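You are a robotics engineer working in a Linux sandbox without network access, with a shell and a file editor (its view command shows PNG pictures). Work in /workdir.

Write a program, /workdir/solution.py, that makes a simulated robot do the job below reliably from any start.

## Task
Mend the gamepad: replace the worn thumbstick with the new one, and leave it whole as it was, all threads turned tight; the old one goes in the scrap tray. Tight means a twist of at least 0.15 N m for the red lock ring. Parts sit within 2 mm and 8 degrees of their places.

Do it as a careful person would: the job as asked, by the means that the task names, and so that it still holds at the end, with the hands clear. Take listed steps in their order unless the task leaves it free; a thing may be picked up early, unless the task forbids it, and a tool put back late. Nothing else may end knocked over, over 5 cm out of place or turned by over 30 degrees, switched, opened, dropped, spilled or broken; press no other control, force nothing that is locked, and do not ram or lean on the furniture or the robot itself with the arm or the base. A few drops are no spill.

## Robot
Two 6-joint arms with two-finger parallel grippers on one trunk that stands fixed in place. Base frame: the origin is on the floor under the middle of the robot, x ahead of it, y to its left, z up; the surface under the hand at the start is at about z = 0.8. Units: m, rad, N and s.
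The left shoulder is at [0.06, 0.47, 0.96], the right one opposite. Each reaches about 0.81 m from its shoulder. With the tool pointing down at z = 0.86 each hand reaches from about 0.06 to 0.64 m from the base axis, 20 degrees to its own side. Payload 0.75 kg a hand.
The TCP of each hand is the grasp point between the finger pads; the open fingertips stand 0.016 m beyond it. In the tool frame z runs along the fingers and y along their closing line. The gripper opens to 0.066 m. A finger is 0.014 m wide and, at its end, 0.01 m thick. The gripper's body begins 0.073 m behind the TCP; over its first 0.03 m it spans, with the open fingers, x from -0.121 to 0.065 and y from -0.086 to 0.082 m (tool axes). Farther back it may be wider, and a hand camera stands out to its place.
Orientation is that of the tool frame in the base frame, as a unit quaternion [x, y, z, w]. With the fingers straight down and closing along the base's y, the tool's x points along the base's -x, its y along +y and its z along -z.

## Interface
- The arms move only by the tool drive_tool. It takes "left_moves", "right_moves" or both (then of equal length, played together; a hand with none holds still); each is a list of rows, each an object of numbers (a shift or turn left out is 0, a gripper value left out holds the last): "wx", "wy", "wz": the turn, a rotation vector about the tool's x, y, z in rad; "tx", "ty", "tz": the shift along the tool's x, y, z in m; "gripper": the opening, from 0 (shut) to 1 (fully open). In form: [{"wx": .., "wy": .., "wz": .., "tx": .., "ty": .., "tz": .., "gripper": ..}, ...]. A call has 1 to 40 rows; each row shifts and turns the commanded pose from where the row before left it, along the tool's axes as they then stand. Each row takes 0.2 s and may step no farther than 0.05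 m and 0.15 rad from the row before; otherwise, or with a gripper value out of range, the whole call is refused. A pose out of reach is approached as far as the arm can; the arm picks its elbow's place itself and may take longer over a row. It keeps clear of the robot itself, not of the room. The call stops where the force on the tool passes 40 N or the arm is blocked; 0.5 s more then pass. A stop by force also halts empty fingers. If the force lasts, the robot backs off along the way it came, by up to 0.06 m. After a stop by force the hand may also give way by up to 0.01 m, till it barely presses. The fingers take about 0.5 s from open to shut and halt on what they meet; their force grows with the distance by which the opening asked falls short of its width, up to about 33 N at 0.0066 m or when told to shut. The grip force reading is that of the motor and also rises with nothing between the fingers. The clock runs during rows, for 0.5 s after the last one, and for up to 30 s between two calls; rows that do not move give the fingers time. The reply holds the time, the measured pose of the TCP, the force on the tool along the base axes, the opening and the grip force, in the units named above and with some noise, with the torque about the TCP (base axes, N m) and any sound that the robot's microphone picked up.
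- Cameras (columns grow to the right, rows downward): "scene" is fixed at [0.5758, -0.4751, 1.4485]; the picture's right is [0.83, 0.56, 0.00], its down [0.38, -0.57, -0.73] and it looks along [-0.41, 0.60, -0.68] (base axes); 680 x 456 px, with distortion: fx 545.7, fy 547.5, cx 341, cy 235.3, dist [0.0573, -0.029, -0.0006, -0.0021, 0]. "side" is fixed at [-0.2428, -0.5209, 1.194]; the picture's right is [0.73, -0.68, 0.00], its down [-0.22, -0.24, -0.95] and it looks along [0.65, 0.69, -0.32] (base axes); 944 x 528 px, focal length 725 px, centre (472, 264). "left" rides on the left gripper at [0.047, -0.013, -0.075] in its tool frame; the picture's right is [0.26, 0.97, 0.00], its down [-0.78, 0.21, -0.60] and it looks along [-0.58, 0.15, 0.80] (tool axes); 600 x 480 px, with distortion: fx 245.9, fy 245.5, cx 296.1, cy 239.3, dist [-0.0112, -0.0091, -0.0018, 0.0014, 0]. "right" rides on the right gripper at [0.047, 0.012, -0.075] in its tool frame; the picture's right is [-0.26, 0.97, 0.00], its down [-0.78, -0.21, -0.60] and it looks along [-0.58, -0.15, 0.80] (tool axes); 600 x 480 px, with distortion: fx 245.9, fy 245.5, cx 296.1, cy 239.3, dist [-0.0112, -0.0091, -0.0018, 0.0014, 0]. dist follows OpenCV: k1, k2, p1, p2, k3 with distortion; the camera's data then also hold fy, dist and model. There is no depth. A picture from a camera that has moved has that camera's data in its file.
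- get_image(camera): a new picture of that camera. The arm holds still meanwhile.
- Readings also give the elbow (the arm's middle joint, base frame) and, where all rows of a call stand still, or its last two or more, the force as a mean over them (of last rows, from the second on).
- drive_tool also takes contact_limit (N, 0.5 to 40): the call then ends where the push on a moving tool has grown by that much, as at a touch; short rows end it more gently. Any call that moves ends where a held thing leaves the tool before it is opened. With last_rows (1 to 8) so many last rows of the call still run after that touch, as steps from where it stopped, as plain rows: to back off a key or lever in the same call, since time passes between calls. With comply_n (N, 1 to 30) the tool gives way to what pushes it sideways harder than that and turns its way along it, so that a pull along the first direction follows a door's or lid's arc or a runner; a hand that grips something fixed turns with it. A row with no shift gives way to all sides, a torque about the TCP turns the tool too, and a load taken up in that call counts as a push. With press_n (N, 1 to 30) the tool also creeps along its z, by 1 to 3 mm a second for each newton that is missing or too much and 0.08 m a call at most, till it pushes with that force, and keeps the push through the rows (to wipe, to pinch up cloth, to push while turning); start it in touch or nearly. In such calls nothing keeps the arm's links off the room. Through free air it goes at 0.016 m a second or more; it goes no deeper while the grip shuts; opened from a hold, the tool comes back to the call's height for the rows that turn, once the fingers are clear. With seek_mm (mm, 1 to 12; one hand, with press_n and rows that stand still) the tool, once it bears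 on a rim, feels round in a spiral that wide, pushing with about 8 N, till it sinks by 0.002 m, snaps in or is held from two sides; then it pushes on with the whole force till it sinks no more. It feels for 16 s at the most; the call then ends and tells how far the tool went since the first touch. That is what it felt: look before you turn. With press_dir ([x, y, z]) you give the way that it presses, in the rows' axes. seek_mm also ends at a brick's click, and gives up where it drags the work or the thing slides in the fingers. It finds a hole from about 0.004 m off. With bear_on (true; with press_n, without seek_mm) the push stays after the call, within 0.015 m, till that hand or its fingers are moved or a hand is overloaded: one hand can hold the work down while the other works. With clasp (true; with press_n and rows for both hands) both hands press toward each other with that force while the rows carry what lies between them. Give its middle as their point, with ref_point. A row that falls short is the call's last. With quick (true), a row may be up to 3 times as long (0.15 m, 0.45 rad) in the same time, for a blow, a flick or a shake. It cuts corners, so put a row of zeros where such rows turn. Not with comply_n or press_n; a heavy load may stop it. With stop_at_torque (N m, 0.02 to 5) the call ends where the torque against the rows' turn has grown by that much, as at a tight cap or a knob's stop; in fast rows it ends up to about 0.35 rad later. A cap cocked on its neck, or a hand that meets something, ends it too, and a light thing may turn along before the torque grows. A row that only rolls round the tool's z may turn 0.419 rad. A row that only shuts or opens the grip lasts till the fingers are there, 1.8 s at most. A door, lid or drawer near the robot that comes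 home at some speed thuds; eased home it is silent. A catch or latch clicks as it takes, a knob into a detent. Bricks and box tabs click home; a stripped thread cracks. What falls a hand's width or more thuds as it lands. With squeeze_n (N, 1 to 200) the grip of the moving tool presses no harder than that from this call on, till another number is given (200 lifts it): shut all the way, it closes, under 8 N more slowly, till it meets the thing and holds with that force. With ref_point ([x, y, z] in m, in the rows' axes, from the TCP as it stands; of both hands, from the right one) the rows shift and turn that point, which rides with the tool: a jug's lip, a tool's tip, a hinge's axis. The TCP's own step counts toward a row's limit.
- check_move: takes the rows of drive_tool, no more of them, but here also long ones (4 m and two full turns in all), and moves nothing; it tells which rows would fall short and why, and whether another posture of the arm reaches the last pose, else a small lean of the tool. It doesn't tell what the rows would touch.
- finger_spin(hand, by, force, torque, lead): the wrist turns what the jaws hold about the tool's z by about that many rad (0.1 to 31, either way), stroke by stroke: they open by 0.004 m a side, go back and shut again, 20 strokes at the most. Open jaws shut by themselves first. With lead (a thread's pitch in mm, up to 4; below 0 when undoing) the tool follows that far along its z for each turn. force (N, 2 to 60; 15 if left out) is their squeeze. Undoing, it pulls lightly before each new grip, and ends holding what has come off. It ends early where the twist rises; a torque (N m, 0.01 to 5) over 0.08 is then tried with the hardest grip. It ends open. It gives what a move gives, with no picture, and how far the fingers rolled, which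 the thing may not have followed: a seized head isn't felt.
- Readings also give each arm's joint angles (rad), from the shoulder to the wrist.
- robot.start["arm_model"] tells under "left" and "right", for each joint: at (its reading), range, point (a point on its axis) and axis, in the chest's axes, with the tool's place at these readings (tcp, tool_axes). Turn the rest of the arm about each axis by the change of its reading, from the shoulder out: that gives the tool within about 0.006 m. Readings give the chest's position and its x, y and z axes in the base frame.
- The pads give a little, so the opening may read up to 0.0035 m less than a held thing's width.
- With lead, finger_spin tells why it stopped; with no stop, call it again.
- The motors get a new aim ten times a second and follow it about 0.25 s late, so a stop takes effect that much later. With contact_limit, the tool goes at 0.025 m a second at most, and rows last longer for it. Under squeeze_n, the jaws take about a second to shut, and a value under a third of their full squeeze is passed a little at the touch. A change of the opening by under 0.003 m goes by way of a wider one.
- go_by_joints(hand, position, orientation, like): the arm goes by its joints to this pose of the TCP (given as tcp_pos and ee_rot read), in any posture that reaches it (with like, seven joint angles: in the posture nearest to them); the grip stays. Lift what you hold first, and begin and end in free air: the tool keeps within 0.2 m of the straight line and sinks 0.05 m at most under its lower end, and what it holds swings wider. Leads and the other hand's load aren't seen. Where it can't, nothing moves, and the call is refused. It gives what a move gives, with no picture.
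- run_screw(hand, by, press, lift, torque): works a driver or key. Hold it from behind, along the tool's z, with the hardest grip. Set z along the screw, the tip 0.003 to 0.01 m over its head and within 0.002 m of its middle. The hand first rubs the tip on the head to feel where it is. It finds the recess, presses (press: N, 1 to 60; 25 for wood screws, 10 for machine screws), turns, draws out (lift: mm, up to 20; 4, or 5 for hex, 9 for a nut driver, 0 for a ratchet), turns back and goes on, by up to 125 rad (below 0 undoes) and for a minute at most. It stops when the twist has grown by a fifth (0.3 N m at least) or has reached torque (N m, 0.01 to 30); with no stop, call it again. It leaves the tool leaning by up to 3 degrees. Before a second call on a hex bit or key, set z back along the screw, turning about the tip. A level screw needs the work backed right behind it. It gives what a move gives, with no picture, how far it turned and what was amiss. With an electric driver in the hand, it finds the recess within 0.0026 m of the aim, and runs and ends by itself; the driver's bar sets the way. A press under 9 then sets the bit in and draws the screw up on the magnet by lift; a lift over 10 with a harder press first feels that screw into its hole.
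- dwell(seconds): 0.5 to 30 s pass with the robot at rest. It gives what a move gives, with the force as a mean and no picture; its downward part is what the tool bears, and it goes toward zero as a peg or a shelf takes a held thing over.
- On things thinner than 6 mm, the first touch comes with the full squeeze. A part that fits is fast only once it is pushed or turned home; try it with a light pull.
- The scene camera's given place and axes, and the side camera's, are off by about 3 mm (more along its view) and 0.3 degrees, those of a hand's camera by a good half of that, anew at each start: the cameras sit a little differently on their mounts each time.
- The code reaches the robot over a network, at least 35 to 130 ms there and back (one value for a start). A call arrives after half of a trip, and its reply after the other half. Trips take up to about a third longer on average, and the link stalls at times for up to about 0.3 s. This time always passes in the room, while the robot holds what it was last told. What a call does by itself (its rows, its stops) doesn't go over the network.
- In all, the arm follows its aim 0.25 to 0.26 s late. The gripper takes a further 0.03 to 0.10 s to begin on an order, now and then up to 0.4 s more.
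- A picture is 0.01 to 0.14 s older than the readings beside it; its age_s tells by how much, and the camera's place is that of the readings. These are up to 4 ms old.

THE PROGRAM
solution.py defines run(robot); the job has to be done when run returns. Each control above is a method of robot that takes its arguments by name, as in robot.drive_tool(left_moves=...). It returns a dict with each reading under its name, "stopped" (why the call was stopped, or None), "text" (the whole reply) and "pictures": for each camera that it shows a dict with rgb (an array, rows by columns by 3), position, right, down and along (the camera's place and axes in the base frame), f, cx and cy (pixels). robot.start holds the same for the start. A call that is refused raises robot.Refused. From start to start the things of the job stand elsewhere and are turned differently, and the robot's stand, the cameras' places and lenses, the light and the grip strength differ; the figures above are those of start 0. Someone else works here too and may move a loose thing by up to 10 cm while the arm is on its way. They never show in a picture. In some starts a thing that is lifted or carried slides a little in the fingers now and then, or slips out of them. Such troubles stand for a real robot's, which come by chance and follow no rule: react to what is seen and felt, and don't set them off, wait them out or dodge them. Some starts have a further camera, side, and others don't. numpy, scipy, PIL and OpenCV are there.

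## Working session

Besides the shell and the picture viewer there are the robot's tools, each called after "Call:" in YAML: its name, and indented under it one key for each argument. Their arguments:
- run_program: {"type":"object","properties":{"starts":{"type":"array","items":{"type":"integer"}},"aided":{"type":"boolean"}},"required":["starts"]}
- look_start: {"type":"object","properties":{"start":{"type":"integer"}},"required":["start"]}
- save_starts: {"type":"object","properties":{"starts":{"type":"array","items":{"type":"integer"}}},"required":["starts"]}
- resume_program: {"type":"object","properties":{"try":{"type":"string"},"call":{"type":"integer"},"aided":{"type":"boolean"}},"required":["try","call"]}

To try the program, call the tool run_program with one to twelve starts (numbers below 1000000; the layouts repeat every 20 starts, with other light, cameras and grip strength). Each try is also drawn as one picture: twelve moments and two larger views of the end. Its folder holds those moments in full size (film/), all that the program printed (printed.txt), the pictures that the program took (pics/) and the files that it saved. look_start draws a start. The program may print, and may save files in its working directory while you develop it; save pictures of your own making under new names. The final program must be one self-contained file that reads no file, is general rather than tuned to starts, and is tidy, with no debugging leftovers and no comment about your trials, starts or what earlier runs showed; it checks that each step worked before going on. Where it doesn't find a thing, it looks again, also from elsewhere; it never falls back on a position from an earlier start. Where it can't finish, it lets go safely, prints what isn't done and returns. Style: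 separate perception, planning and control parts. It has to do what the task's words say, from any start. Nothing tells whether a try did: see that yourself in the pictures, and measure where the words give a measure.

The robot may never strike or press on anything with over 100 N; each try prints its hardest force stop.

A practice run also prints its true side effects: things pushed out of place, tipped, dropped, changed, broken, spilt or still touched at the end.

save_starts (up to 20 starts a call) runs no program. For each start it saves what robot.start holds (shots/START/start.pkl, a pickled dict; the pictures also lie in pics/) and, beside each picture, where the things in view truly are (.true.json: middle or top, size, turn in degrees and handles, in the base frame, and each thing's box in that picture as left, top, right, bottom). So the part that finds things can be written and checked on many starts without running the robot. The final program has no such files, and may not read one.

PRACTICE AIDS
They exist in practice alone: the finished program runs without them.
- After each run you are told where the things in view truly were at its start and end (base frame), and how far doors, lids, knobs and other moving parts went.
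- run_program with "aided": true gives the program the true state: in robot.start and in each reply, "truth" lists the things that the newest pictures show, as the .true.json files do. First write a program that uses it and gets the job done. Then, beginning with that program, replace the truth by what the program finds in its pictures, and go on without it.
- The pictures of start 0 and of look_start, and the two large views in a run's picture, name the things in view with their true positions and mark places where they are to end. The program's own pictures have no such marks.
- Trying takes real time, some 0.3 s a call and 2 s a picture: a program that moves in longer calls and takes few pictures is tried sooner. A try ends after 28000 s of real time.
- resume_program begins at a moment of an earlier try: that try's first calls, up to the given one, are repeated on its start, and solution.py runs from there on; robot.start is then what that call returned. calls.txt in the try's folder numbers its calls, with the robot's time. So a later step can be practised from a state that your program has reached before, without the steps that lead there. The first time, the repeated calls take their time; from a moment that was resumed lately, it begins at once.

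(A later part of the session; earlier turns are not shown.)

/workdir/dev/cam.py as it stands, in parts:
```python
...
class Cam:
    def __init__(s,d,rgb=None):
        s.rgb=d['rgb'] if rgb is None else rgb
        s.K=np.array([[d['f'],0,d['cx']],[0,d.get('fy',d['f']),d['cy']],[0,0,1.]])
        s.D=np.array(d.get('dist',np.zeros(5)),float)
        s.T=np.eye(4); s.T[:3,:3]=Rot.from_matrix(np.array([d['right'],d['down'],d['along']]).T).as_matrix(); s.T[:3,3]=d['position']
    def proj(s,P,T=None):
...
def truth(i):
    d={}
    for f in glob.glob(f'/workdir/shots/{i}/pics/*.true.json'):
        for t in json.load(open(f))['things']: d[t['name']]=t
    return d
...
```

View /workdir/pics/a.png

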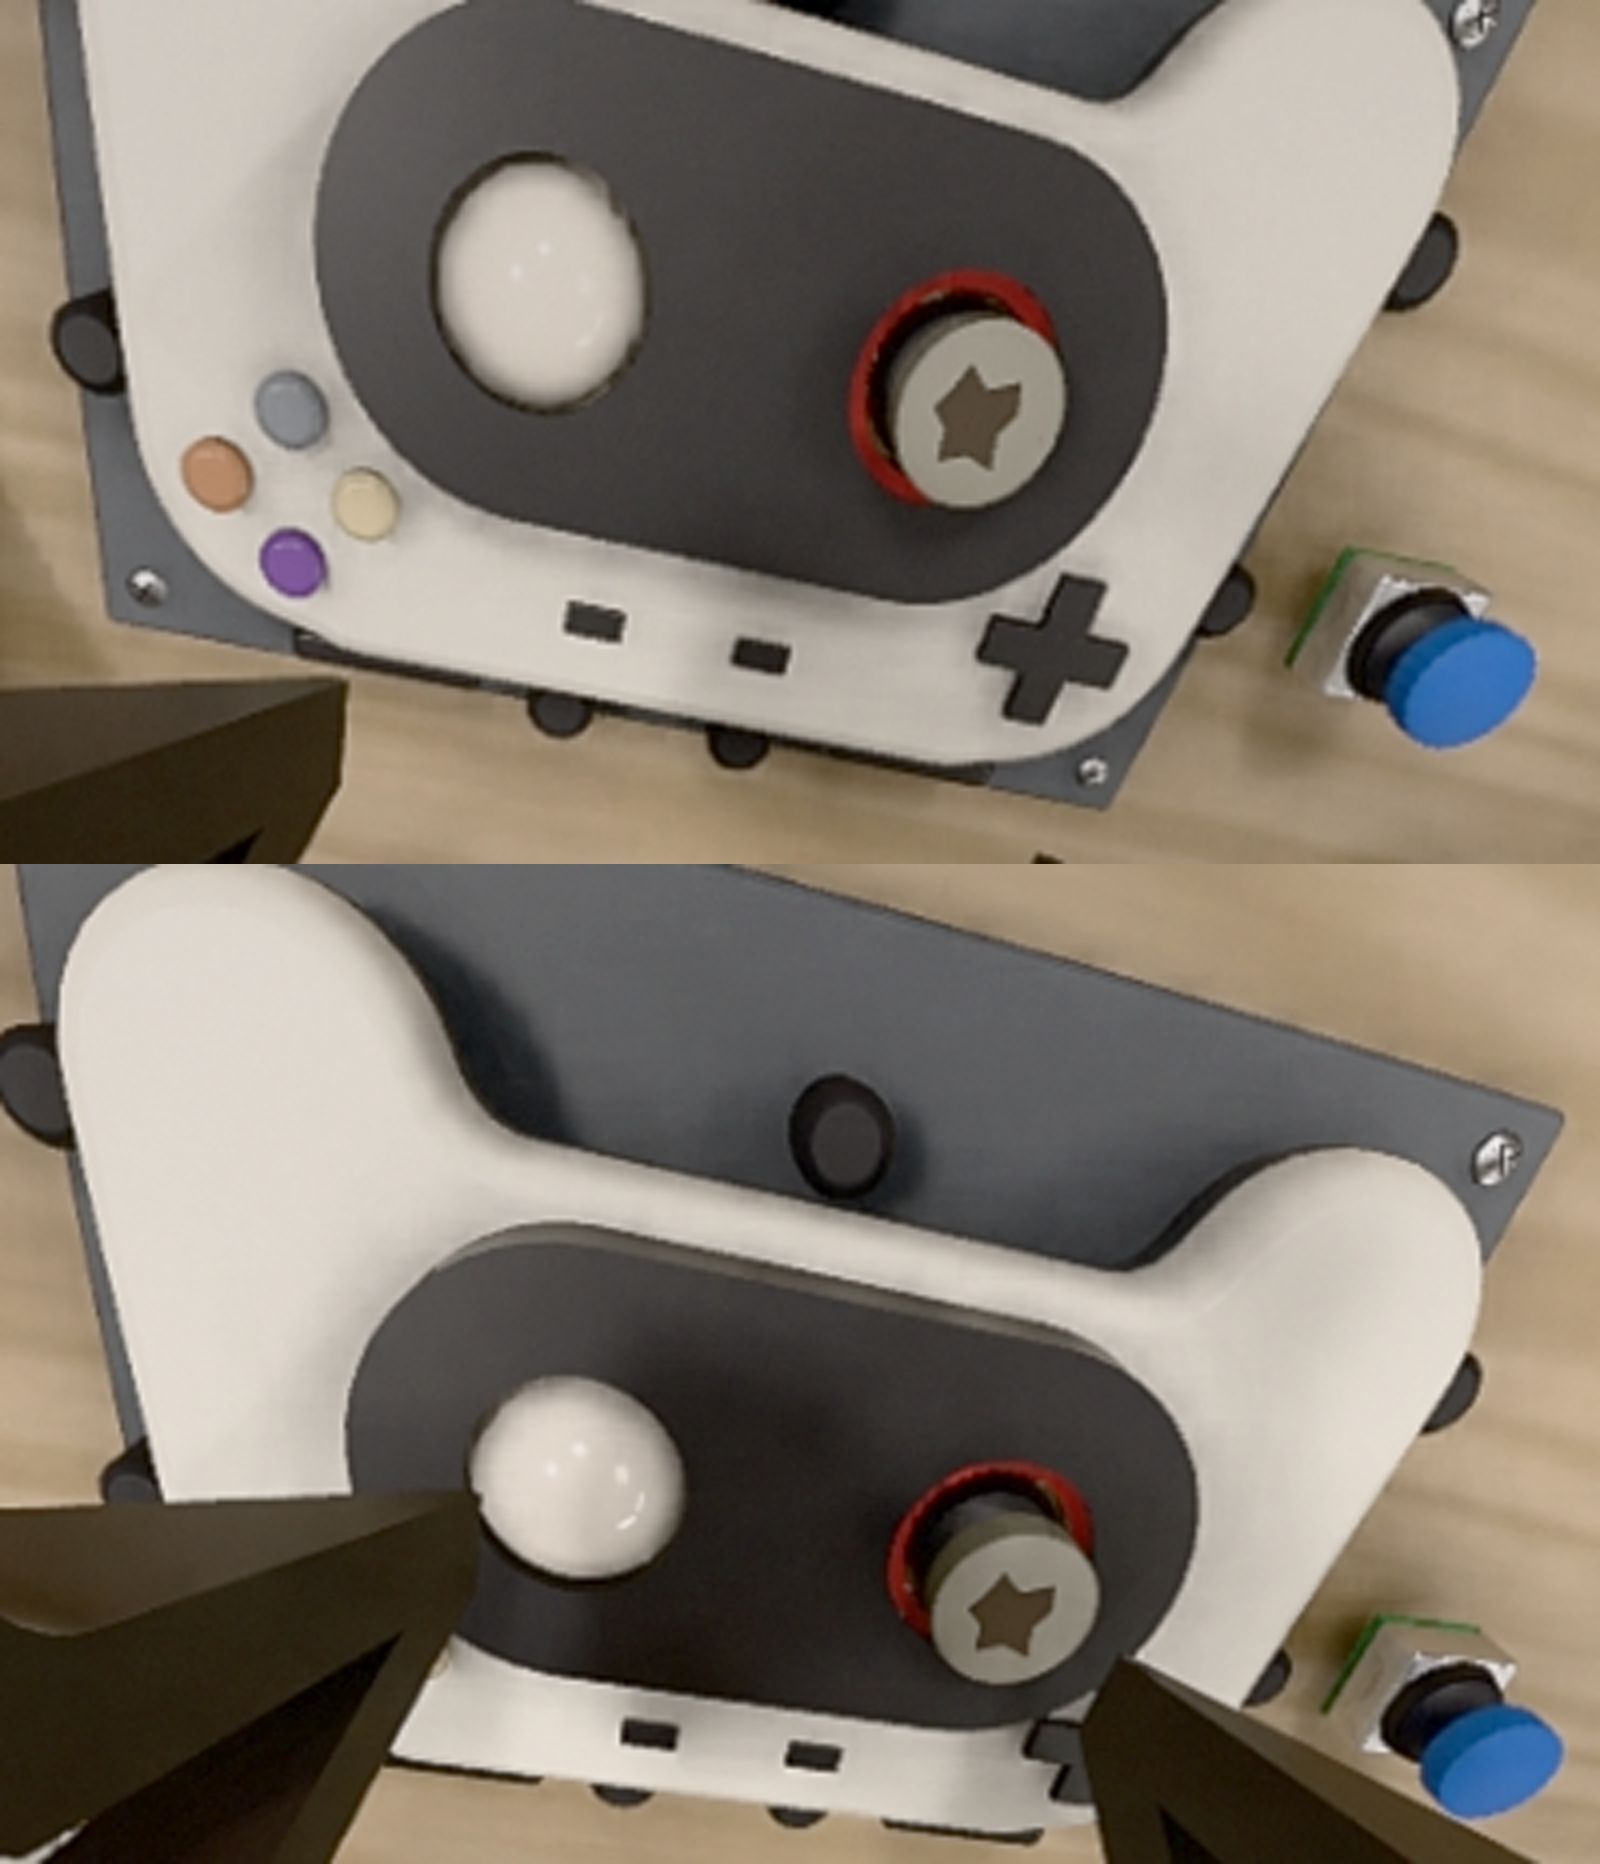

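```bash
cd /workdir; cat > dev/vis.py <<'EOF'
import numpy as np, cv2, json, glob, pickle
from scipy.spatial import ConvexHull
from scipy.spatial.transform import Rotation as Rot
np.set_printoptions(precision=3, suppress=True, linewidth=170)

def frame(p=(0,0,0),R=None):
    T=np.eye(4); T[:3,3]=p
    if R is not None: T[:3,:3]=R
    return T
def rotv(v): return cv2.Rodrigues(np.asarray(v,float))[0]
def vec(R): return Rot.from_matrix(R).as_rotvec()
def rz(a): return rotv([0,0,a])
def inv(T): return frame(-T[:3,:3].T@T[:3,3],T[:3,:3].T)
def app(T,P): return np.asarray(P,float)@T[:3,:3].T+T[:3,3]
def twist(d): return frame(d[:3],rotv(d[3:]))

class View:
    """all lengths in mm"""
    def __init__(s,d,rgb=None):
        rgb=d['rgb'] if rgb is None else rgb
        s.K=np.array([[d['f'],0,d['cx']],[0,d.get('fy',d['f']),d['cy']],[0,0,1.]])
        D=np.array(d.get('dist',np.zeros(5)),float)
        h,w=rgb.shape[:2]; s.w,s.h=w,h
        mx,my=cv2.initUndistortRectifyMap(s.K,D,None,s.K,(w,h),cv2.CV_32FC1)
        s.rgb=cv2.remap(np.ascontiguousarray(rgb),mx,my,cv2.INTER_CUBIC,borderMode=cv2.BORDER_REPLICATE)
        s.valid=(mx>1)&(mx<w-2)&(my>1)&(my<h-2)
        s.img=s.rgb.astype(np.float32)
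        s.T=frame(np.array(d['position'])*1e3,Rot.from_matrix(np.array([d['right'],d['down'],d['along']]).T).as_matrix())
    def px(s,Q):
        z=np.maximum(Q[...,2:],1.)
        return Q[...,:2]/z*[s.K[0,0],s.K[1,1]]+s.K[:2,2]
    def ray(s,uv):
        uv=np.asarray(uv,float)
        return np.concatenate([(uv-s.K[:2,2])/[s.K[0,0],s.K[1,1]],np.ones(uv.shape[:-1]+(1,))],-1)
    def at(s,uv,img=None):
        uv=uv.astype(np.float32)
        return cv2.remap(s.img if img is None else img,uv[...,0],uv[...,1],cv2.INTER_LINEAR,borderMode=cv2.BORDER_REPLICATE)
    def inside(s,uv):
        i=np.round(uv).astype(int); ok=(i[:,0]>2)&(i[:,0]<s.w-3)&(i[:,1]>2)&(i[:,1]<s.h-3)
        ok[ok]=s.valid[i[ok,1],i[ok,0]]; return ok
    def ortho(s,T,z,half=(80,110),res=0.2,c=(0,0)):
        xs=np.arange(half[0],-half[0],-res)+c[0]; ys=np.arange(half[1],-half[1],-res)+c[1]
        X,Y=np.meshgrid(xs,ys,indexing='ij')
        uv=s.px(app(T,np.stack([X,Y,np.full_like(X,z)],-1))).astype(np.float32)
        return cv2.remap(s.rgb,uv[...,0],uv[...,1],cv2.INTER_CUBIC)
def load(f): return View(json.load(open(f[:-4]+'.json')),cv2.imread(f)[...,::-1].copy())
def truth(i):
    d={}
    for f in glob.glob(f'/workdir/shots/{i}/pics/*.true.json'):
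        for t in json.load(open(f))['things']: d[t['name']]=t
    return d
def save(f,rgb): cv2.imwrite(f,np.ascontiguousarray(rgb[...,::-1]))
def grid(im,half,res,step=10,c=(0,0),a=0.25):
    g=im.copy()
    for x in np.arange(-half[0],half[0]+1e-9,step):
        r=int(round((half[0]-x)/res)); cv2.line(g,(0,r),(im.shape[1],r),(0,255,0),1)
    for y in np.arange(-half[1],half[1]+1e-9,step):
        k=int(round((half[1]-y)/res)); cv2.line(g,(k,0),(k,im.shape[0]),(0,255,0),1)
    g=cv2.addWeighted(im,1-a,g,a,0)
    for x in np.arange(-half[0],half[0]+1e-9,step): cv2.putText(g,f'{x+c[0]:.0f}',(2,int(round((half[0]-x)/res))-2),0,0.4,(255,255,0),1)
    for y in np.arange(-half[1],half[1]+1e-9,step): cv2.putText(g,f'{y+c[1]:.0f}',(int(round((half[1]-y)/res))+2,12),0,0.4,(255,255,0),1)
    return g

class Solid:
    def __init__(s,pts,colour,weight=1.,name=''):
        s.pts=np.asarray(pts,float); s.colour=np.array(colour if colour is not None else (np.nan,)*3,float); s.weight=weight; s.name=name; s._pl=None
    @property
    def planes(s):
        if s._pl is None: s._pl=np.unique(np.round(ConvexHull(s.pts).equations,5),axis=0)
        return s._pl
    def hit(s,o,d):
        N=s.planes; num=-(N[:,:3]@o+N[:,3]); den=d@N[:,:3].T
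        with np.errstate(divide='ignore',invalid='ignore'): t=num/den
        tin=np.where(den<0,t,0).max(1); tout=np.where(den>0,t,np.inf).min(1)
        return np.where(tin<tout,tin,np.inf)
def loft(corners,prof,n=24):
    """corners: (x,y) or (x,y,dr) core points; prof: (radius,z) pairs"""
    C=np.array([tuple(c)+(0,)*(3-len(c)) for c in corners],float)
    a=(np.arange(n)+.5)*2*np.pi/n; U=np.c_[np.cos(a),np.sin(a)]
    k=1/np.sqrt(np.cos(np.pi/n))**1.33
    out=[]
    for r,z in prof:
        for c in C: out.append(np.c_[c[:2]+U*(r+c[2])*k,np.full(n,z)])
    return np.vstack(out)
def box(x0,x1,y0,y1,z0,z1): return np.array([[x,y,z] for x in (x0,x1) for y in (y0,y1) for z in (z0,z1)],float)

def outline(view,parts,step=3.,back=(175,150,115),off=1.5,use=None):
    """parts: list of (T part->camera, solids). Returns samples on visible silhouette edges"""
    S=[];hulls=[]
    for pi,(T,solids) in enumerate(parts):
        for si,so in enumerate(solids):
            Q=app(T,so.pts)
            if Q[:,2].min()<5:
                keep=Q[:,2]>=5
                if keep.sum()<4: continue
            else: keep=np.ones(len(Q),bool)
            idx=np.flatnonzero(keep); uv=view.px(Q[idx])
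            lo,hi=uv.min(0),uv.max(0)
            if hi[0]<0 or hi[1]<0 or lo[0]>view.w or lo[1]>view.h: continue
            hulls.append((pi,si,lo,hi))
            if so.weight<=0 or (use is not None and pi not in use): continue
            h=cv2.convexHull(uv.astype(np.float32),returnPoints=False)[:,0]
            a,b=h,np.roll(h,-1); e=uv[b]-uv[a]; L=np.hypot(*e.T); cum=np.r_[0,np.cumsum(L)]
            n=int(np.clip(cum[-1]/step,8,3000)); sp=(np.arange(n)+.5)*cum[-1]/n
            k=np.minimum(np.searchsorted(cum,sp,'right')-1,len(h)-1); t=(sp-cum[k])/np.maximum(L[k],1e-9)
            za,zb=Q[idx[a[k]],2],Q[idx[b[k]],2]; t3=t*za/(t*za+(1-t)*zb)
            nr=np.c_[e[k,1],-e[k,0]]/np.maximum(L[k],1e-9)[:,None]
            p=uv[a[k]]+e[k]*t[:,None]
            ok=view.inside(p)
            P=so.pts[idx[a[k]]]*(1-t3[:,None])+so.pts[idx[b[k]]]*t3[:,None]
            S.append(np.c_[np.full(n,pi),np.full(n,si),idx[a[k]],idx[b[k]],t3,p,nr,P,np.full(n,so.weight)][ok])
    if not S: return None
    S=np.vstack(S); n=len(S)
    if n==0: return None
    uv=np.vstack([S[:,5:7]-S[:,7:9]*min(off,0.7),S[:,5:7]+S[:,7:9]*off])
    D=view.ray(uv); best=np.full(2*n,np.inf); lab=np.full((2*n,2),-1); col=np.tile(np.array(back,float),(2*n,1))
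    for pi,si,lo,hi in hulls:
        T,solids=parts[pi]; m=np.flatnonzero(((uv>=lo)&(uv<=hi)).all(1))
        if not len(m): continue
        Ti=inv(T); t=solids[si].hit(Ti[:3,3],D[m]@Ti[:3,:3].T); w=t<best[m]; m=m[w]
        best[m]=t[w]; lab[m]=pi,si; col[m]=solids[si].colour
    diff=col[n:]-col[:n]
    zs=np.array([0.]*n)
    for pi,(T,_) in enumerate(parts):
        m=S[:,0]==pi; zs[m]=app(T,S[m,9:12])[:,2]
    with np.errstate(invalid='ignore'): ok=(lab[:n]==S[:,:2]).all(1)&(np.linalg.norm(diff,axis=1)>40)&(best[n:]>zs-3)
    S=S[ok]
    return dict(part=S[:,0].astype(int),solid=S[:,1].astype(int),a=S[:,2].astype(int),b=S[:,3].astype(int),t=S[:,4],uv=S[:,5:7],n=S[:,7:9],P=S[:,9:12],w=S[:,12],diff=diff[ok])
def search(view,E,reach,uv=None):
    uv=E['uv'] if uv is None else uv
    o=np.arange(-reach-1,reach+1.01,0.5); tg=E['n'][:,::-1]*[1,-1]
    G=uv[:,None]+o[None,:,None]*E['n'][:,None]
    prof=(view.at(G+tg[:,None]*.7)+view.at(G-tg[:,None]*.7))/2
    dn=np.linalg.norm(E['diff'],axis=1); p=(prof*(E['diff']/dn[:,None])[:,None]).sum(-1)
    g=(p[:,3:]+p[:,2:-1]-p[:,1:-2]-p[:,:-3])/2; oc=(o[1:-2]+o[2:-1])/2
    pk=(g[:,1:-1]>=g[:,2:])&(g[:,1:-1]>=g[:,:-2])
    sc=np.where(pk,np.minimum(g[:,1:-1],0.5*dn[:,None])*np.exp(-.5*(oc[1:-1]/reach)**2)+0.01*g[:,1:-1],0)
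    k=sc.argmax(1)+1; i=np.arange(len(k)); a,b,c=g[i,k-1],g[i,k],g[i,k+1]
    d=oc[k]+0.5*np.clip(0.5*(a-c)/np.minimum(a-2*b+c,-1e-6),-.5,.5)
    q=np.clip((b/dn-0.05)/0.1,0,1)*(sc.max(1)>0)
    return d,q
def jac(view,T,P,n):
    Q=app(T,P); z=Q[:,2]
    g=np.c_[n[:,0]*view.K[0,0]/z,n[:,1]*view.K[1,1]/z,-(n[:,0]*view.K[0,0]*Q[:,0]+n[:,1]*view.K[1,1]*Q[:,1])/z**2]@T[:3,:3]
    return np.c_[g,np.cross(P,g)]
def fit(view,T,solids,others=(),reaches=(6,4,3,2,2),sig=(10,10,10,.1,.1,.1),back=(175,150,115),step=3.):
    T0=T; W=1/np.array(sig,float)**2
    for reach in reaches:
        E=outline(view,[(T,solids)]+list(others),back=back,use=[0],step=step)
        if E is None or len(E['uv'])<8: return T,0,None
        d,q=search(view,E,reach); tgt=E['uv']+E['n']*d[:,None]
        for it in range(5):
            r=((tgt-view.px(app(T,E['P'])))*E['n']).sum(1); J=jac(view,T,E['P'],E['n'])
            c=max(0.5,reach*0.6/(1+it)); w=q*E['w']/(1+(r/c)**2)
            D=inv(T0)@T; x=np.r_[D[:3,3],vec(D[:3,:3])]
            H=(J.T*w)@J+np.diag(W); T=T@twist(np.linalg.solve(H,(J.T*w)@r-W*x))
    E.update(r=r,q=q,tgt=tgt,H=H)
    return T,float((q*(np.abs(r)<1)).mean()),E
def coarse(view,T,solids,others=(),span=40,turns=(-.08,-.04,0,.04,.08),scales=(.95,1,1.05),back=(175,150,115)):
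    E=outline(view,[(T,solids)]+list(others),back=back,use=[0],step=6.)
    if E is None or len(E['uv'])<8: return T,0
    g=cv2.GaussianBlur(view.img.mean(2),(0,0),1.8); gx=cv2.Sobel(g,cv2.CV_32F,1,0)/8; gy=cv2.Sobel(g,cv2.CV_32F,0,1)/8
    m=np.hypot(gx,gy)+6; G=np.dstack([gx/m,gy/m])
    pol=np.sign(E['diff'].mean(1))[:,None]*E['n']; c=E['P'].mean(0)
    o=np.arange(-span,span+1,2.); O=np.stack(np.meshgrid(o,o),-1).reshape(-1,2)
    best=(-1,None)
    for a in turns:
        for s in scales:
            Qc=app(T,c); T1=frame(Qc*(s-1))@frame(Qc)@frame(R=rotv(Qc/np.linalg.norm(Qc)*a))@frame(-Qc)@T
            uv=view.px(app(T1,E['P']))
            sc=np.maximum((view.at(uv[:,None]+O[None],G)*pol[:,None]).sum(-1),-.2).mean(0); k=sc.argmax()
            if sc[k]>best[0]:
                u0=view.px(app(T1,c)); r0,r1=view.ray(u0),view.ray(u0+O[k]); r0/=np.linalg.norm(r0); r1/=np.linalg.norm(r1)
                best=(sc[k],frame(R=rotv(np.cross(r0,r1)))@T1)
    return best[1],best[0]
def draw(view,E,sc=3,pad=15,gamma=0.7):
    lo=np.maximum(E['uv'].min(0).astype(int)-pad,0); hi=E['uv'].max(0).astype(int)+pad
    im=view.rgb[lo[1]:hi[1],lo[0]:hi[0]]; im=(255*(im/255.)**gamma).astype(np.uint8)
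    im=cv2.resize(im,None,fx=sc,fy=sc,interpolation=cv2.INTER_CUBIC)
    uv=E['tgt']-E['n']*E['r'][:,None] if 'r' in E else E['uv']
    for i,u in enumerate(uv):
        good=('r' not in E) or (abs(E['r'][i])<1 and E['q'][i]>.5)
        cv2.circle(im,tuple(((u-lo+.5)*sc*8-4).astype(int)),8,(0,255,0) if good else (255,0,0),-1,cv2.LINE_AA,3)
    return im
def tile(ims,cols,size,labels=None):
    out=[]
    for i,im in enumerate(ims):
        s=min(size[0]/im.shape[1],size[1]/im.shape[0]); im=cv2.resize(im,(int(im.shape[1]*s),int(im.shape[0]*s)),interpolation=cv2.INTER_AREA if s<1 else cv2.INTER_CUBIC)
        c=np.zeros((size[1],size[0],3),np.uint8); c[:im.shape[0],:im.shape[1]]=im
        if labels: cv2.putText(c,str(labels[i]),(4,16),0,0.5,(255,255,0),1)
        out.append(c)
    while len(out)%cols: out.append(np.zeros_like(out[0]))
    return np.vstack([np.hstack(out[r:r+cols]) for r in range(0,len(out),cols)])
EOF
cat > dev/padmodel.py <<'EOF'
from vis import *
WHITE=(205,205,200); DARK=(45,45,48); PLATE=(70,75,85)
P0=dict(px0=-62,px1=68,py=97,pz=5, top=31.5, bx0=-36,bx1=52,by=80,br=24, fil=5, seam=19, gx=-32,gy=63,gr=20,gx2=0,gy2=58,gr2=22,
 dx=31,dy=58,dl=11.5,dw=3.5,dz=34.5, sx=37,sy=13,sl=4,sw=2.3,sz=33, kx=31,ky=-58,ko=9.5,kr=4,kz=35, cr=26,cl=26,cz=42.7,cz0=31.5, capr=9,capz=56,capz0=50,ballz=33,ballr=14,capy=26,bally=-26,
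 pegy=88,pegx0=-25,pegx1=22,pegxb=-42,pegxf=58,pegyf=16,pegr0=6,pegr1=4,pegz=20)
def fillet(r,f,z0,z1): return [(r,z0)]+[(r-f+f*np.cos(a),z1-f+f*np.sin(a)) for a in np.linspace(0,np.pi/2,5)]
def pad(p,cover=True):
    g=type('P',(),p); S=[]
    S.append(Solid(box(g.px0,g.px1,-g.py,g.py,0,g.pz),PLATE,name='plate'))
    core=[(x,y) for x in (g.bx0+g.br,g.bx1-g.br) for y in (-g.by+g.br,g.by-g.br)]
    S.append(Solid(loft(core,fillet(g.br,g.fil,g.seam,g.top),40),WHITE,.5,'body'))
    S.append(Solid(loft(core,[(g.br-4,5),(g.br-.2,10),(g.br-.2,g.seam)],24),DARK,0))
    for s in (1,-1):
        c=[(g.gx,s*g.gy),(g.gx2,s*g.gy2,g.gr2-g.gr)]
        S.append(Solid(loft(c,fillet(g.gr,g.fil,g.seam,g.top),32),WHITE,.5,'grip'))
        S.append(Solid(loft(c,[(g.gr-4,5),(g.gr-.2,10),(g.gr-.2,g.seam)],24),DARK,0))
        S.append(Solid(box(g.sx-g.sw,g.sx+g.sw,s*g.sy-g.sl,s*g.sy+g.sl,g.top,g.sz),DARK,name='small'))
    S.append(Solid(box(g.dx-g.dl,g.dx+g.dl,g.dy-g.dw,g.dy+g.dw,g.top,g.dz),DARK,name='dpad'))
    S.append(Solid(box(g.dx-g.dw,g.dx+g.dw,g.dy-g.dl,g.dy+g.dl,g.top,g.dz),DARK,name='dpad'))
    for (a,b),c in zip([(1,0),(0,-1),(-1,0),(0,1)],[(95,45,140),(190,115,70),(115,125,135),(190,175,130)]):
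        S.append(Solid(loft([(g.kx+a*g.ko,g.ky+b*g.ko)],[(g.kr,g.top),(g.kr,g.kz-.6),(g.kr-.6,g.kz)],16),c,name='key'))
    for x,y in [(g.pegx0,g.pegy),(g.pegx0,-g.pegy),(g.pegx1,g.pegy-2),(g.pegx1,-g.pegy+2),(g.pegxb,0),(g.pegxf,g.pegyf),(g.pegxf,-g.pegyf)]:
        S.append(Solid(loft([(x,y)],[(g.pegr0,5),(g.pegr0,g.pegz-4),(g.pegr1,g.pegz)],16),(25,25,27),.3,'peg'))
    if cover:
        S.append(Solid(loft([(0,g.cl),(0,-g.cl)],[(g.cr,g.cz0),(g.cr,g.cz)],48),(55,55,58),name='cover'))
        S.append(Solid(loft([(0,g.capy)],[(g.capr,g.capz0),(g.capr,g.capz)],24),(140,135,125),.5,name='cap'))
        S.append(Solid(loft([(0,g.bally)],[(g.ballr*np.cos(a),g.ballz+g.ballr*np.sin(a)) for a in np.linspace(0.5,1.5,6)],24),WHITE,0,name='ball'))
    return S
EOF
cat > dev/t1.py <<'EOF'
from padmodel import *
import time
S=pad(P0); c=np.array(truth(0)['black oval cover']['centre'])*1e3; W=frame([c[0],c[1],800])
ims=[]
for n in ['000','003','025','027','030','033','037','040','045']:
    v=load(f'../runs/002_start0/pics/{n}_left.png'); t0=time.time()
    T=inv(v.T)@W; T,sc=coarse(v,T,S); T,q,E=fit(v,T,S)
    Tc=W@inv(T); print(n,round(sc,2),round(q,2),Tc[:3,3]-v.T[:3,3],np.degrees(vec(Tc[:3,:3]@v.T[:3,:3].T)),time.time()-t0)
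    ims.append(draw(v,E))
save('../pics/a.png',tile(ims,3,(640,500)))
EOF
cd dev; python3 t1.py
```

```text
000 0.46 0.63 [-0.912 -1.182  0.198] [ 3.341 -3.44  -1.475] 0.6631362438201904
003 0.5 0.63 [-2.883 -8.389 -2.095] [ 4.06  -3.91  -1.745] 0.6487617492675781
025 0.43 0.59 [-3.191 -7.396 -3.011] [ 3.915 -4.001 -2.453] 0.7781615257263184
027 0.3 0.4 [ 3.919 -2.925  0.337] [ 2.07 -0.66 -3.44] 0.8741414546966553
030 0.39 0.47 [-3.885 -3.605  2.687] [ 2.148 -2.754 -3.09 ] 0.618894100189209
033 0.42 0.54 [  0.028 -11.577   5.45 ] [ 4.141 -2.637 -2.669] 0.6571662425994873
037 0.4 0.53 [ 2.72  -5.99   6.873] [ 3.633 -1.958 -4.042] 0.536630392074585
040 0.3 0.34 [-0.467  2.949  1.797] [ 1.593 -2.335 -3.974] 0.5551238059997559
045 0.46 0.65 [ 2.875 -3.831  8.674] [ 3.954 -1.778 -4.147] 0.4832592010498047
```

View /workdir/pics/a.png

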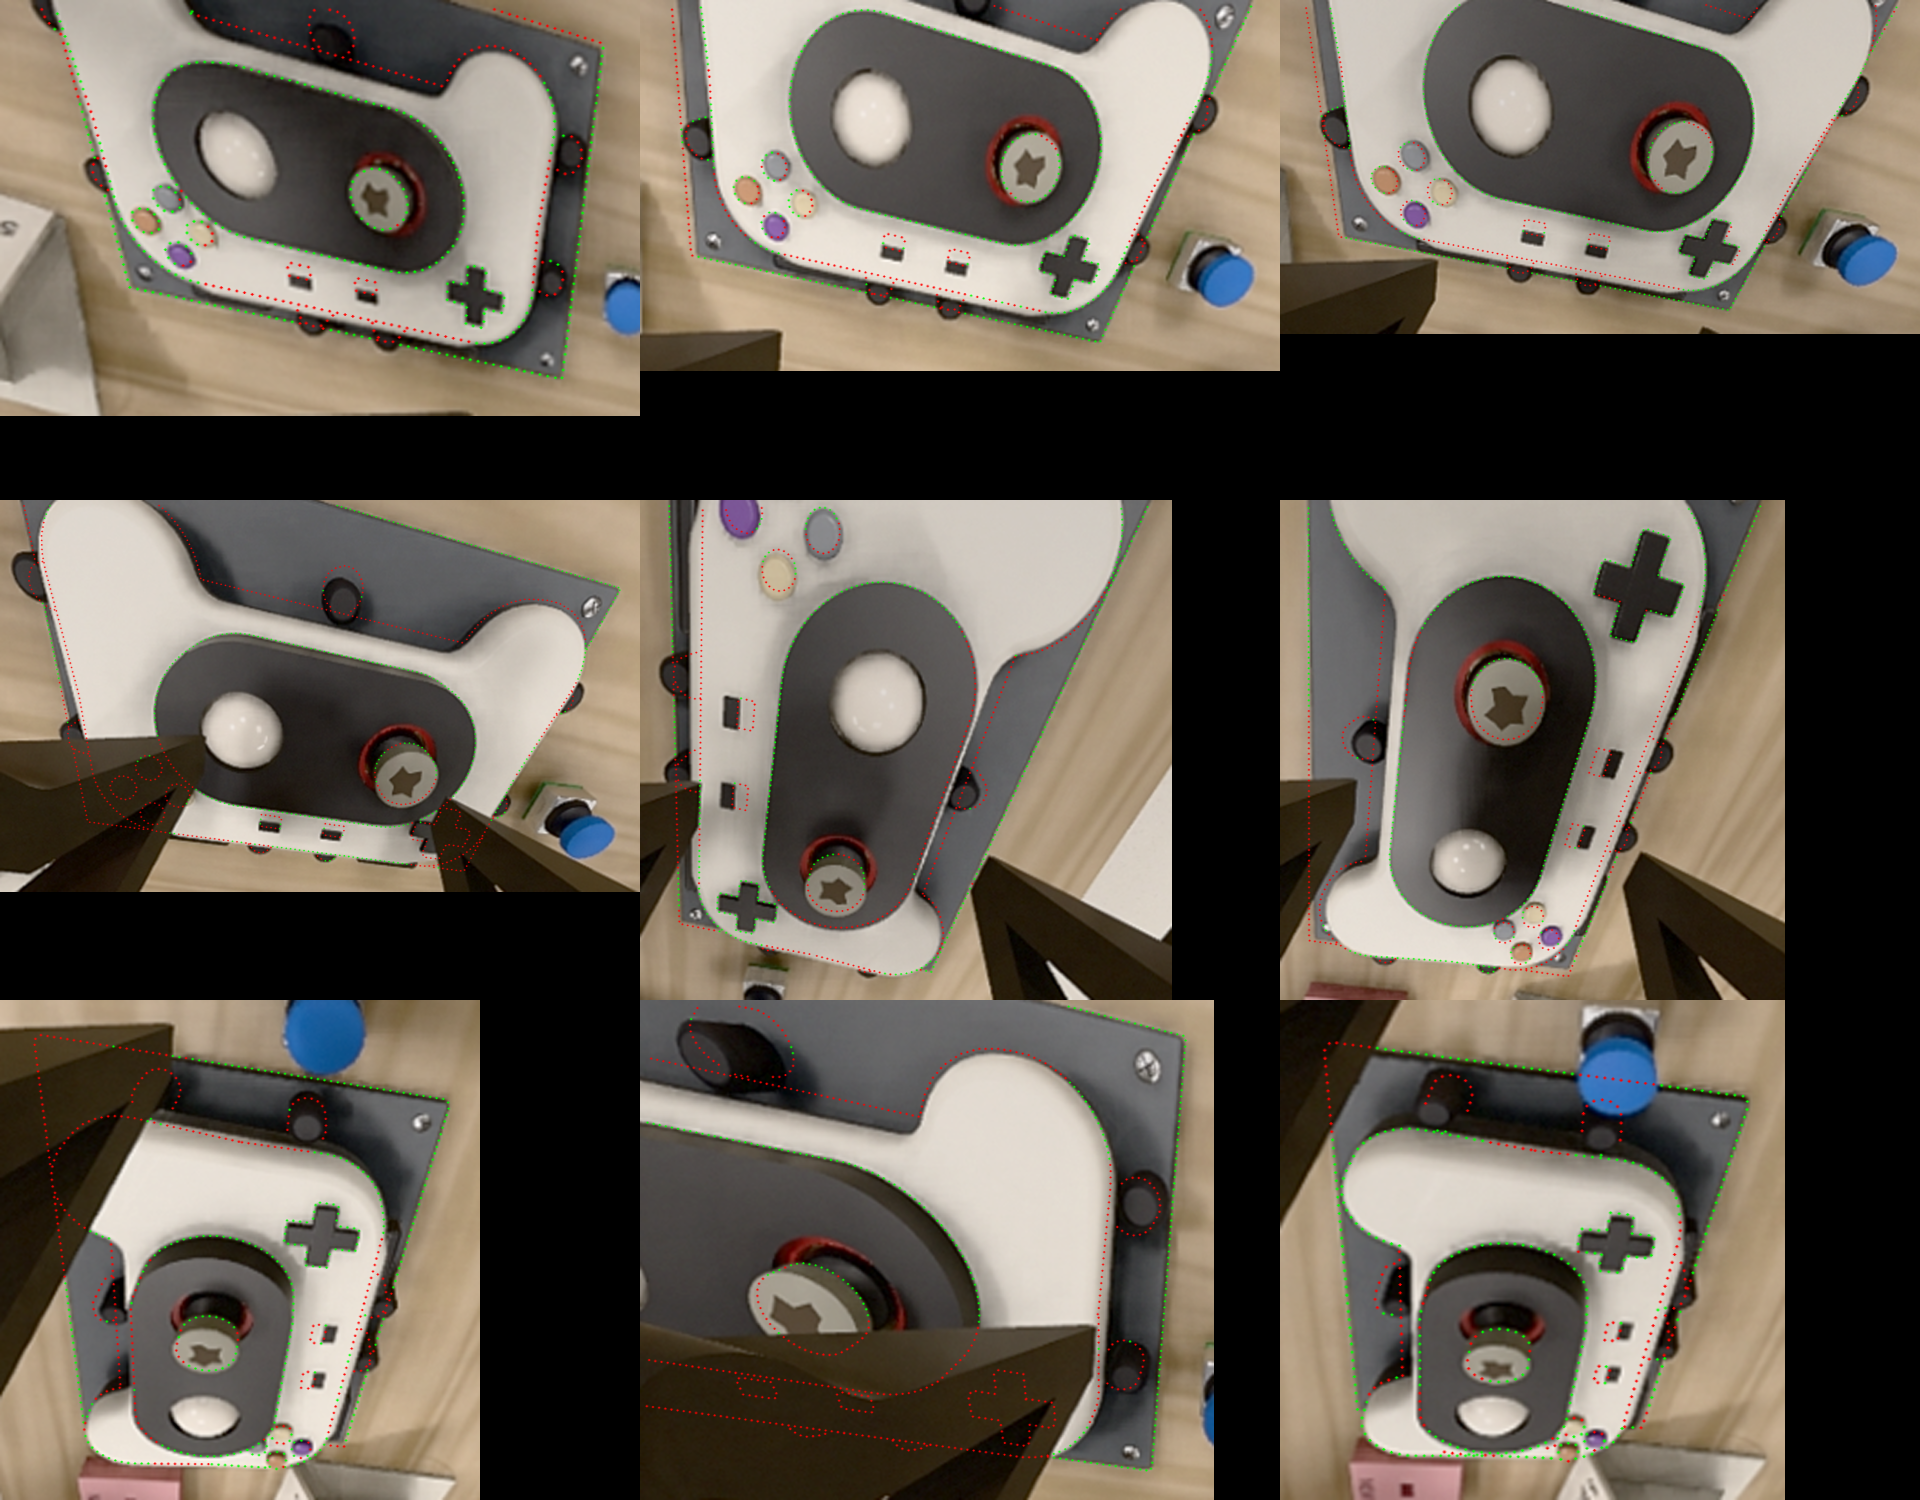

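```bash
cd /workdir; cat > dev/ctl0.py <<'EOF'
import numpy as np, pickle, time
from vis import *
def rd(r,h): return frame(np.array(r[h+'_tcp_pos'])*1e3,Rot.from_quat(r[h+'_ee_rot']).as_matrix())
def mk(p,yaw=0,pitch=0,roll=0):
    return frame(p,(Rot.from_euler('z',yaw,degrees=True)*Rot.from_euler('y',180+pitch,degrees=True)*Rot.from_euler('x',roll,degrees=True)).as_matrix())
def rows(A,B,step=30,rs=0.14,g=None):
    d=B[:3,3]-A[:3,3]; w=vec(A[:3,:3].T@B[:3,:3])
    n=int(max(1,np.ceil(np.linalg.norm(d)/step),np.ceil(np.linalg.norm(w)/rs)))
    out=[];R=A[:3,:3]
    for i in range(n):
        t=R.T@d/n/1e3; r=dict(tx=t[0],ty=t[1],tz=t[2],wx=w[0]/n,wy=w[1]/n,wz=w[2]/n)
        if g is not None: r['gripper']=g
        out.append({k:float(v) for k,v in r.items()}); R=R@rotv(w/n)
    return out
class Rig:
    def __init__(s,robot):
        s.robot=robot; s.r=robot.start; s.log=[]; s.cmd={h:rd(s.r,h) for h in ('left','right')}
    def go(s,h,T,g=None,step=30,**kw):
        r=s.robot.drive_tool(**{h+'_moves':rows(s.cmd[h],T,g=g,step=step)},**kw); s.r=r; s.cmd[h]=T
        B=rd(r,h); s.log.append(('go',h,T,r))
        print('go',h,T[:3,3],'err',B[:3,3]-T[:3,3],np.degrees(vec(B[:3,:3]@T[:3,:3].T)),r['stopped'],r[h+'_ft_force'],r[h+'_opening'],'t',r['t'])
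        return r
    def pic(s,c,tag=''):
        r=s.robot.get_image(camera=c); s.log.append(('pic',c,tag,s.r,r)); return View(r['pictures'][c])
    def save(s): pickle.dump(s.log,open('log.pkl','wb'))
EOF
cat > solution.py <<'EOF'
import sys; sys.path.insert(0,'/workdir/dev')
from ctl0 import *
def run(robot):
    R=Rig(robot); tr={t['name']:t for t in robot.start['truth']}
    c=np.array(tr['black oval cover']['centre'])*1e3
    rng=np.random.default_rng(int(c[0]+c[1]))
    home={'left':mk([300,300,1050]),'right':mk([300,-250,1050])}
    for h in home: R.go(h,home[h])
    for h,yaws in (('left',[0,45,90,130,60,0,-45,-90,-130,-60]),('right',[0,-45,-90,-130,-60,0,45,90,130,60])):
        for y in yaws:
            for k in range(2):
                pitch=rng.uniform(-15,20); d=rng.uniform(85,120) if k else rng.uniform(120,170)
                T=mk([0,0,0],y,pitch,rng.uniform(-10,10))
                aim=np.array([-12+rng.uniform(-10,20),rng.uniform(-15,15),d-10])
                T[:3,3]=c-T[:3,:3]@aim
                R.go(h,T); R.pic(h,'pad')
        T=mk([c[0]+30,c[1]+(230 if h=='left' else -20),c[2]+100],0 if h=='left' else 60,0)
        R.go(h,T)
        for g in [1,.8,.6,.4,.2,0]:
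            R.go(h,T,g=g); R.go(h,T); R.pic(h,'finger')
        R.go(h,home[h],g=1)
    R.save()
EOF
```

```text
(no output)
```

Call:
run_program:
  starts: [0,7]
  aided: true

```text
start 0: the program ran to its end; ended at 105 s after 122 calls; force stops 0; side effects: none; picture: runs/003_start0/film.png
truly, at the start (base frame, m): new thumbstick middle [0.384, 0.216, 0.82], turned 3.0 degrees; red lock ring middle [0.363, 0.121, 0.835], turned -90.0 degrees; black oval cover middle [0.363, 0.095, 0.837], turned -90.0 degrees; worn thumbstick middle [0.363, 0.121, 0.836], turned -90.0 degrees; pad scrap top [0.332, -0.153, 0.804], turned -90.0 degrees; spare part block middle [0.325, -0.057, 0.806], turned -90.0 degrees; scrap tray middle [0.332, -0.153, 0.811], turned -90.0 degrees; white gamepad middle [0.367, 0.095, 0.826], turned -90.0 degrees; repair card middle [0.444, -0.117, 0.85], turned -97.0 degrees; white trackball middle [0.47, 0.285, 0.818], turned -114.0 degrees; blue parts tray middle [0.47, 0.285, 0.808], turned -114.0 degrees; kitchen scale tare button middle [0.564, 0.335, 0.819], slid to -0.0 (shut 0.0, open 0.002); grey resin ball cup middle [0.67, 0.22, 0.806], turned -90.0 degrees; steel parts dish middle [0.6, -0.13, 0.821], turned -90.0 degrees; kitchen scale middle [0.65, 0.39, 0.809], turned -90.0 degrees; cell tester key middle [0.688, 0.092, 0.818], slid to -0.0 (shut 0.0, open 0.002)
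truly, at the end (base frame, m): new thumbstick middle [0.384, 0.216, 0.82], turned 3.0 degrees; black oval cover middle [0.363, 0.095, 0.837], turned -90.0 degrees; worn thumbstick middle [0.363, 0.121, 0.836], turned -90.0 degrees; pad scrap top [0.332, -0.153, 0.804], turned -90.0 degrees; repair card middle [0.444, -0.117, 0.85], turned -97.0 degrees; white trackball middle [0.47, 0.285, 0.818], turned -114.0 degrees; steel parts dish middle [0.6, -0.13, 0.821], turned -90.0 degrees; blue parts tray middle [0.47, 0.285, 0.808], turned -114.0 degrees; scrap tray middle [0.332, -0.153, 0.811], turned -90.0 degrees; white gamepad middle [0.367, 0.095, 0.826], turned -90.0 degrees; kitchen scale tare button middle [0.564, 0.335, 0.819], slid to -0.0 (shut 0.0, open 0.002); lab beaker middle [0.76, -0.145, 0.847], turned -90.0 degrees; spare part block middle [0.325, -0.057, 0.806], turned -90.0 degrees; white battery cell middle [0.679, 0.0, 0.807], turned -90.0 degrees; purple battery cell middle [0.709, 0.0, 0.807], turned -90.0 degrees; kitchen scale middle [0.65, 0.39, 0.809], turned -90.0 degrees
truly, parts that move: kitchen scale tare button slides from 0 (shut) to 2 (open) mm: -0 at the start, -0 to -0 on the way, -0 at the end; cell tester key slides from 0 (shut) to 2 (open) mm: -0 at the start, -0 to -0 on the way, -0 at the end; sprung contact slides from 0 (shut) to 5 (open) mm: -0 at the start, -0 to -0 on the way, -0 at the end; right rear paddle slides from 0 (shut) to 1 (open) mm: -0 at the start, -0 to -0 on the way, -0 at the end
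, -3.5] 0.0661 t 77.7
go right [373.284  86.991 944.502] err [-24.984 -60.191   5.498] [  7.997 -14.529  44.491] None [9.1, 16.7, 1.7] 0.0661 t 78.7
go right [360.457  88.465 970.251] err [-30.457 -73.165   3.749] [  8.392 -14.683  45.038] None [5.1, 10.9, 0.8] 0.0661 t 80.8
go right [363.582 100.534 936.124] err [-35.982 -67.334  17.776] [  9.873 -14.968  45.038] None [-3.5, -8.6, -1.4] 0.0661 t 82.0
go right [345.589 120.308 962.229] err [-45.389 -91.508   0.571] [  8.31  -14.796  44.469] None [4.4, 11.5, 0.1] 0.0661 t 84.0
go right [346.681 100.619 937.212] err [-28.381 -80.919  13.088] [  9.505 -16.025  44.852] None [-4.6, -9.1, -2.6] 0.0661 t 85.3
go right [378.041 126.073 960.176] err [-58.741 -72.573  24.724] [  9.639 -15.92   45.111] None [-0.7, -1.2, 1.6] 0.0661 t 87.8
go right [363.415 115.042 917.118] err [-39.615 -67.842   5.382] [  8.343 -14.285  44.799] None [6.1, 14.1, -0.5] 0.0661 t 89.0
go right [393.  75. 937.] err [-21.  -45.1   8.7] [  7.83  -14.27   44.394] None [2.9, 3.1, -3.0] 0.0661 t 90.2
go right [393.  75. 937.] err [-23.9 -42.7   9.3] [  8.143 -14.104  44.647] None [1.2, 3.3, -3.7] 0.0661 t 91.1
go right [393.  75. 937.] err [-23.8 -42.6   9.7] [  8.303 -14.145  44.642] None [2.0, 3.1, -3.0] 0.0661 t 91.9
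go right [393.  75. 937.] err [-23.7 -41.6  13.7] [  8.528 -14.298  45.047] None [0.2, -1.1, -3.8] 0.0532 t 93.1
go right [393.  75. 937.] err [-23.7 -41.5  14.2] [  8.586 -14.399  45.043] None [-0.9, -1.5, -4.0] 0.0532 t 93.9
go right [393.  75. 937.] err [-23.2 -40.9  14.7] [  8.644 -14.5    45.2  ] None [5.3, 8.9, -0.6] 0.0401 t 94.9
go right [393.  75. 937.] err [-23.2 -40.9  14.9] [  8.708 -14.611  45.125] None [5.6, 7.9, -0.8] 0.0401 t 95.7
go right [393.  75. 937.] err [-23.3 -41.   15.1] [  8.644 -14.5    45.039] None [-0.2, -1.3, -3.0] 0.0259 t 96.7
go right [393.  75. 937.] err [-23.5 -41.1  15.4] [  8.708 -14.611  45.125] None [0.3, -0.6, -3.6] 0.0259 t 97.5
go right [393.  75. 937.] err [-23.6 -41.3  15.8] [  8.644 -14.5    45.039] None [-0.4, -0.9, -4.4] 0.013 t 98.7
go right [393.  75. 937.] err [-23.4 -41.   16.1] [  8.708 -14.611  45.125] None [-1.2, -1.0, -3.3] 0.013 t 99.5
go right [393.  75. 937.] err [-23.4 -40.9  16.4] [  8.708 -14.611  45.125] None [1.1, 0.7, -1.8] 0.0002 t 100.7
go right [393.  75. 937.] err [-23.6 -40.9  16.5] [  8.708 -14.611  45.125] None [-0.5, 0.5, -2.3] 0.0002 t 101.5
go right [ 300. -250. 1050.] err [216.7 -34.5 -33.5] [ 10.03  -14.16   44.603] None [-0.4, 0.6, -2.9] 0.066 t 104.7

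start 7: the program ran to its end; ended at 98 s after 122 calls; force stops 0; side effects: none; picture: runs/003_start7/film.png
truly, at the start (base frame, m): new thumbstick middle [0.233, 0.085, 0.82], turned 49.0 degrees; red lock ring middle [0.313, 0.171, 0.835], turned -90.0 degrees; black oval cover middle [0.313, 0.145, 0.837], turned -90.0 degrees; worn thumbstick middle [0.313, 0.171, 0.836], turned -90.0 degrees; pad scrap top [0.282, -0.103, 0.804], turned -90.0 degrees; spare part block middle [0.275, -0.007, 0.806], turned -90.0 degrees; repair card middle [0.387, -0.072, 0.85], turned -90.0 degrees; scrap tray middle [0.282, -0.103, 0.811], turned -90.0 degrees; white gamepad middle [0.317, 0.145, 0.826], turned -90.0 degrees; white trackball middle [0.43, 0.261, 0.818], turned -87.0 degrees; blue parts tray middle [0.43, 0.261, 0.808], turned -87.0 degrees; steel parts dish middle [0.55, -0.08, 0.821], turned -90.0 degrees; kitchen scale tare button middle [0.514, 0.385, 0.819], slid to -0.0 (shut 0.0, open 0.002); grey resin ball cup middle [0.62, 0.27, 0.806], turned -90.0 degrees; white battery cell middle [0.629, 0.05, 0.807], turned -90.0 degrees; cell tester key middle [0.638, 0.142, 0.818], slid to -0.0 (shut 0.0, open 0.002)
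truly, at the end (base frame, m): new thumbstick middle [0.233, 0.085, 0.82], turned 49.0 degrees; red lock ring middle [0.313, 0.171, 0.835], turned -90.0 degrees; black oval cover middle [0.313, 0.145, 0.837], turned -90.0 degrees; worn thumbstick middle [0.313, 0.171, 0.836], turned -90.0 degrees; pad scrap top [0.282, -0.103, 0.804], turned -90.0 degrees; white trackball middle [0.43, 0.261, 0.818], turned -87.0 degrees; blue parts tray middle [0.43, 0.261, 0.808], turned -87.0 degrees; white gamepad middle [0.317, 0.145, 0.826], turned -90.0 degrees; steel parts dish middle [0.55, -0.08, 0.821], turned -90.0 degrees; lab beaker middle [0.71, -0.095, 0.847], turned -90.0 degrees; kitchen scale tare button middle [0.514, 0.385, 0.819], slid to -0.0 (shut 0.0, open 0.002); repair card middle [0.387, -0.072, 0.85], turned -90.0 degrees; grey resin ball cup middle [0.62, 0.27, 0.806], turned -90.0 degrees; scrap tray middle [0.282, -0.103, 0.811], turned -90.0 degrees; white battery cell middle [0.629, 0.05, 0.807], turned -90.0 degrees; spare part block middle [0.275, -0.007, 0.806], turned -90.0 degrees
truly, parts that move: kitchen scale tare button slides from 0 (shut) to 2 (open) mm: -0 at the start, -0 to -0 on the way, -0 at the end; cell tester key slides from 0 (shut) to 2 (open) mm: -0 at the start, -0 to -0 on the way, -0 at the end; sprung contact slides from 0 (shut) to 5 (open) mm: -0 at the start, -0 to -0 on the way, -0 at the end; right rear paddle slides from 0 (shut) to 1 (open) mm: -0 at the start, -0 to -0 on the way, -0 at the end
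.0657 t 72.2
go right [323.284 136.991 944.502] err [-15.684 -94.491   0.998] [  9.183 -11.483  44.483] None [7.1, 17.6, 1.6] 0.0657 t 73.1
go right [310.457 138.465 970.251] err [ -17.657 -109.365    1.049] [  9.472 -11.357  44.458] None [4.9, 11.3, 1.6] 0.0657 t 75.2
go right [313.582 150.534 936.124] err [ -25.682 -106.734   14.776] [ 10.791 -11.826  45.108] None [-4.0, -8.8, -1.3] 0.0657 t 76.2
go right [295.589 170.308 962.229] err [ -34.889 -130.108   -1.429] [  9.375 -11.32   44.508] None [3.2, 11.2, 0.1] 0.0657 t 77.9
go right [296.681 150.619 937.212] err [ -18.681 -120.219   11.388] [ 10.42  -12.392  44.531] None [-4.0, -8.5, -2.1] 0.0657 t 78.9
go right [328.041 176.073 960.176] err [ -47.441 -110.173   19.024] [ 10.362 -12.357  46.516] None [-0.7, -5.4, -0.5] 0.0657 t 81.4
go right [313.415 165.042 917.118] err [ -30.115 -107.042    1.582] [  9.499 -11.237  46.276] None [5.5, 15.3, -0.3] 0.0657 t 82.6
go right [343. 125. 937.] err [-11.9 -82.2   4.3] [  9.204 -11.455  45.9  ] None [2.1, 3.6, -3.3] 0.0657 t 83.6
go right [343. 125. 937.] err [-14.2 -81.1   5.8] [  9.598 -10.956  45.904] None [0.2, -0.4, -3.4] 0.0657 t 84.4
go right [343. 125. 937.] err [-14.2 -81.    6.2] [  9.554 -11.117  45.901] None [0.5, 0.2, -4.2] 0.0657 t 85.2
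go right [343. 125. 937.] err [-15.  -80.3   6.8] [  9.656 -11.058  46.061] None [3.6, 7.4, -1.4] 0.0529 t 86.2
go right [343. 125. 937.] err [-15.1 -80.3   7. ] [  9.656 -11.058  46.061] None [4.6, 7.0, -0.8] 0.0529 t 87.0
go right [343. 125. 937.] err [-15.  -80.2   7.3] [  9.721 -11.167  46.31 ] None [3.9, 6.8, -1.5] 0.0398 t 88.0
go right [343. 125. 937.] err [-15.  -80.    7.4] [  9.677 -11.327  46.306] None [2.9, 6.6, -0.6] 0.0398 t 88.8
go right [343. 125. 937.] err [-15.2 -80.4   7.6] [  9.721 -11.167  46.31 ] None [0.0, 1.3, -2.6] 0.0259 t 89.8
go right [343. 125. 937.] err [-15.2 -80.3   7.9] [  9.721 -11.167  46.31 ] None [0.2, 0.8, -2.5] 0.0259 t 90.6
go right [343. 125. 937.] err [-14.6 -79.8   8.3] [  9.794 -11.53   46.299] None [2.0, 3.8, -1.4] 0.013 t 91.6
go right [343. 125. 937.] err [-14.6 -79.7   8.5] [  9.794 -11.53   46.299] None [1.9, 4.1, -3.1] 0.013 t 92.4
go right [343. 125. 937.] err [-14.6 -79.7   8.7] [  9.794 -11.53   46.299] None [1.4, 2.3, -2.2] 0.0001 t 93.4
go right [343. 125. 937.] err [-14.3 -79.9   8.9] [  9.896 -11.471  46.298] None [2.0, 3.3, -2.3] 0.0001 t 94.2
go right [ 300. -250. 1050.] err [261.5 -17.2 -28.4] [ 11.099 -11.926  46.049] None [-11.0, -4.0, -3.6] 0.0659 t 97.6
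```

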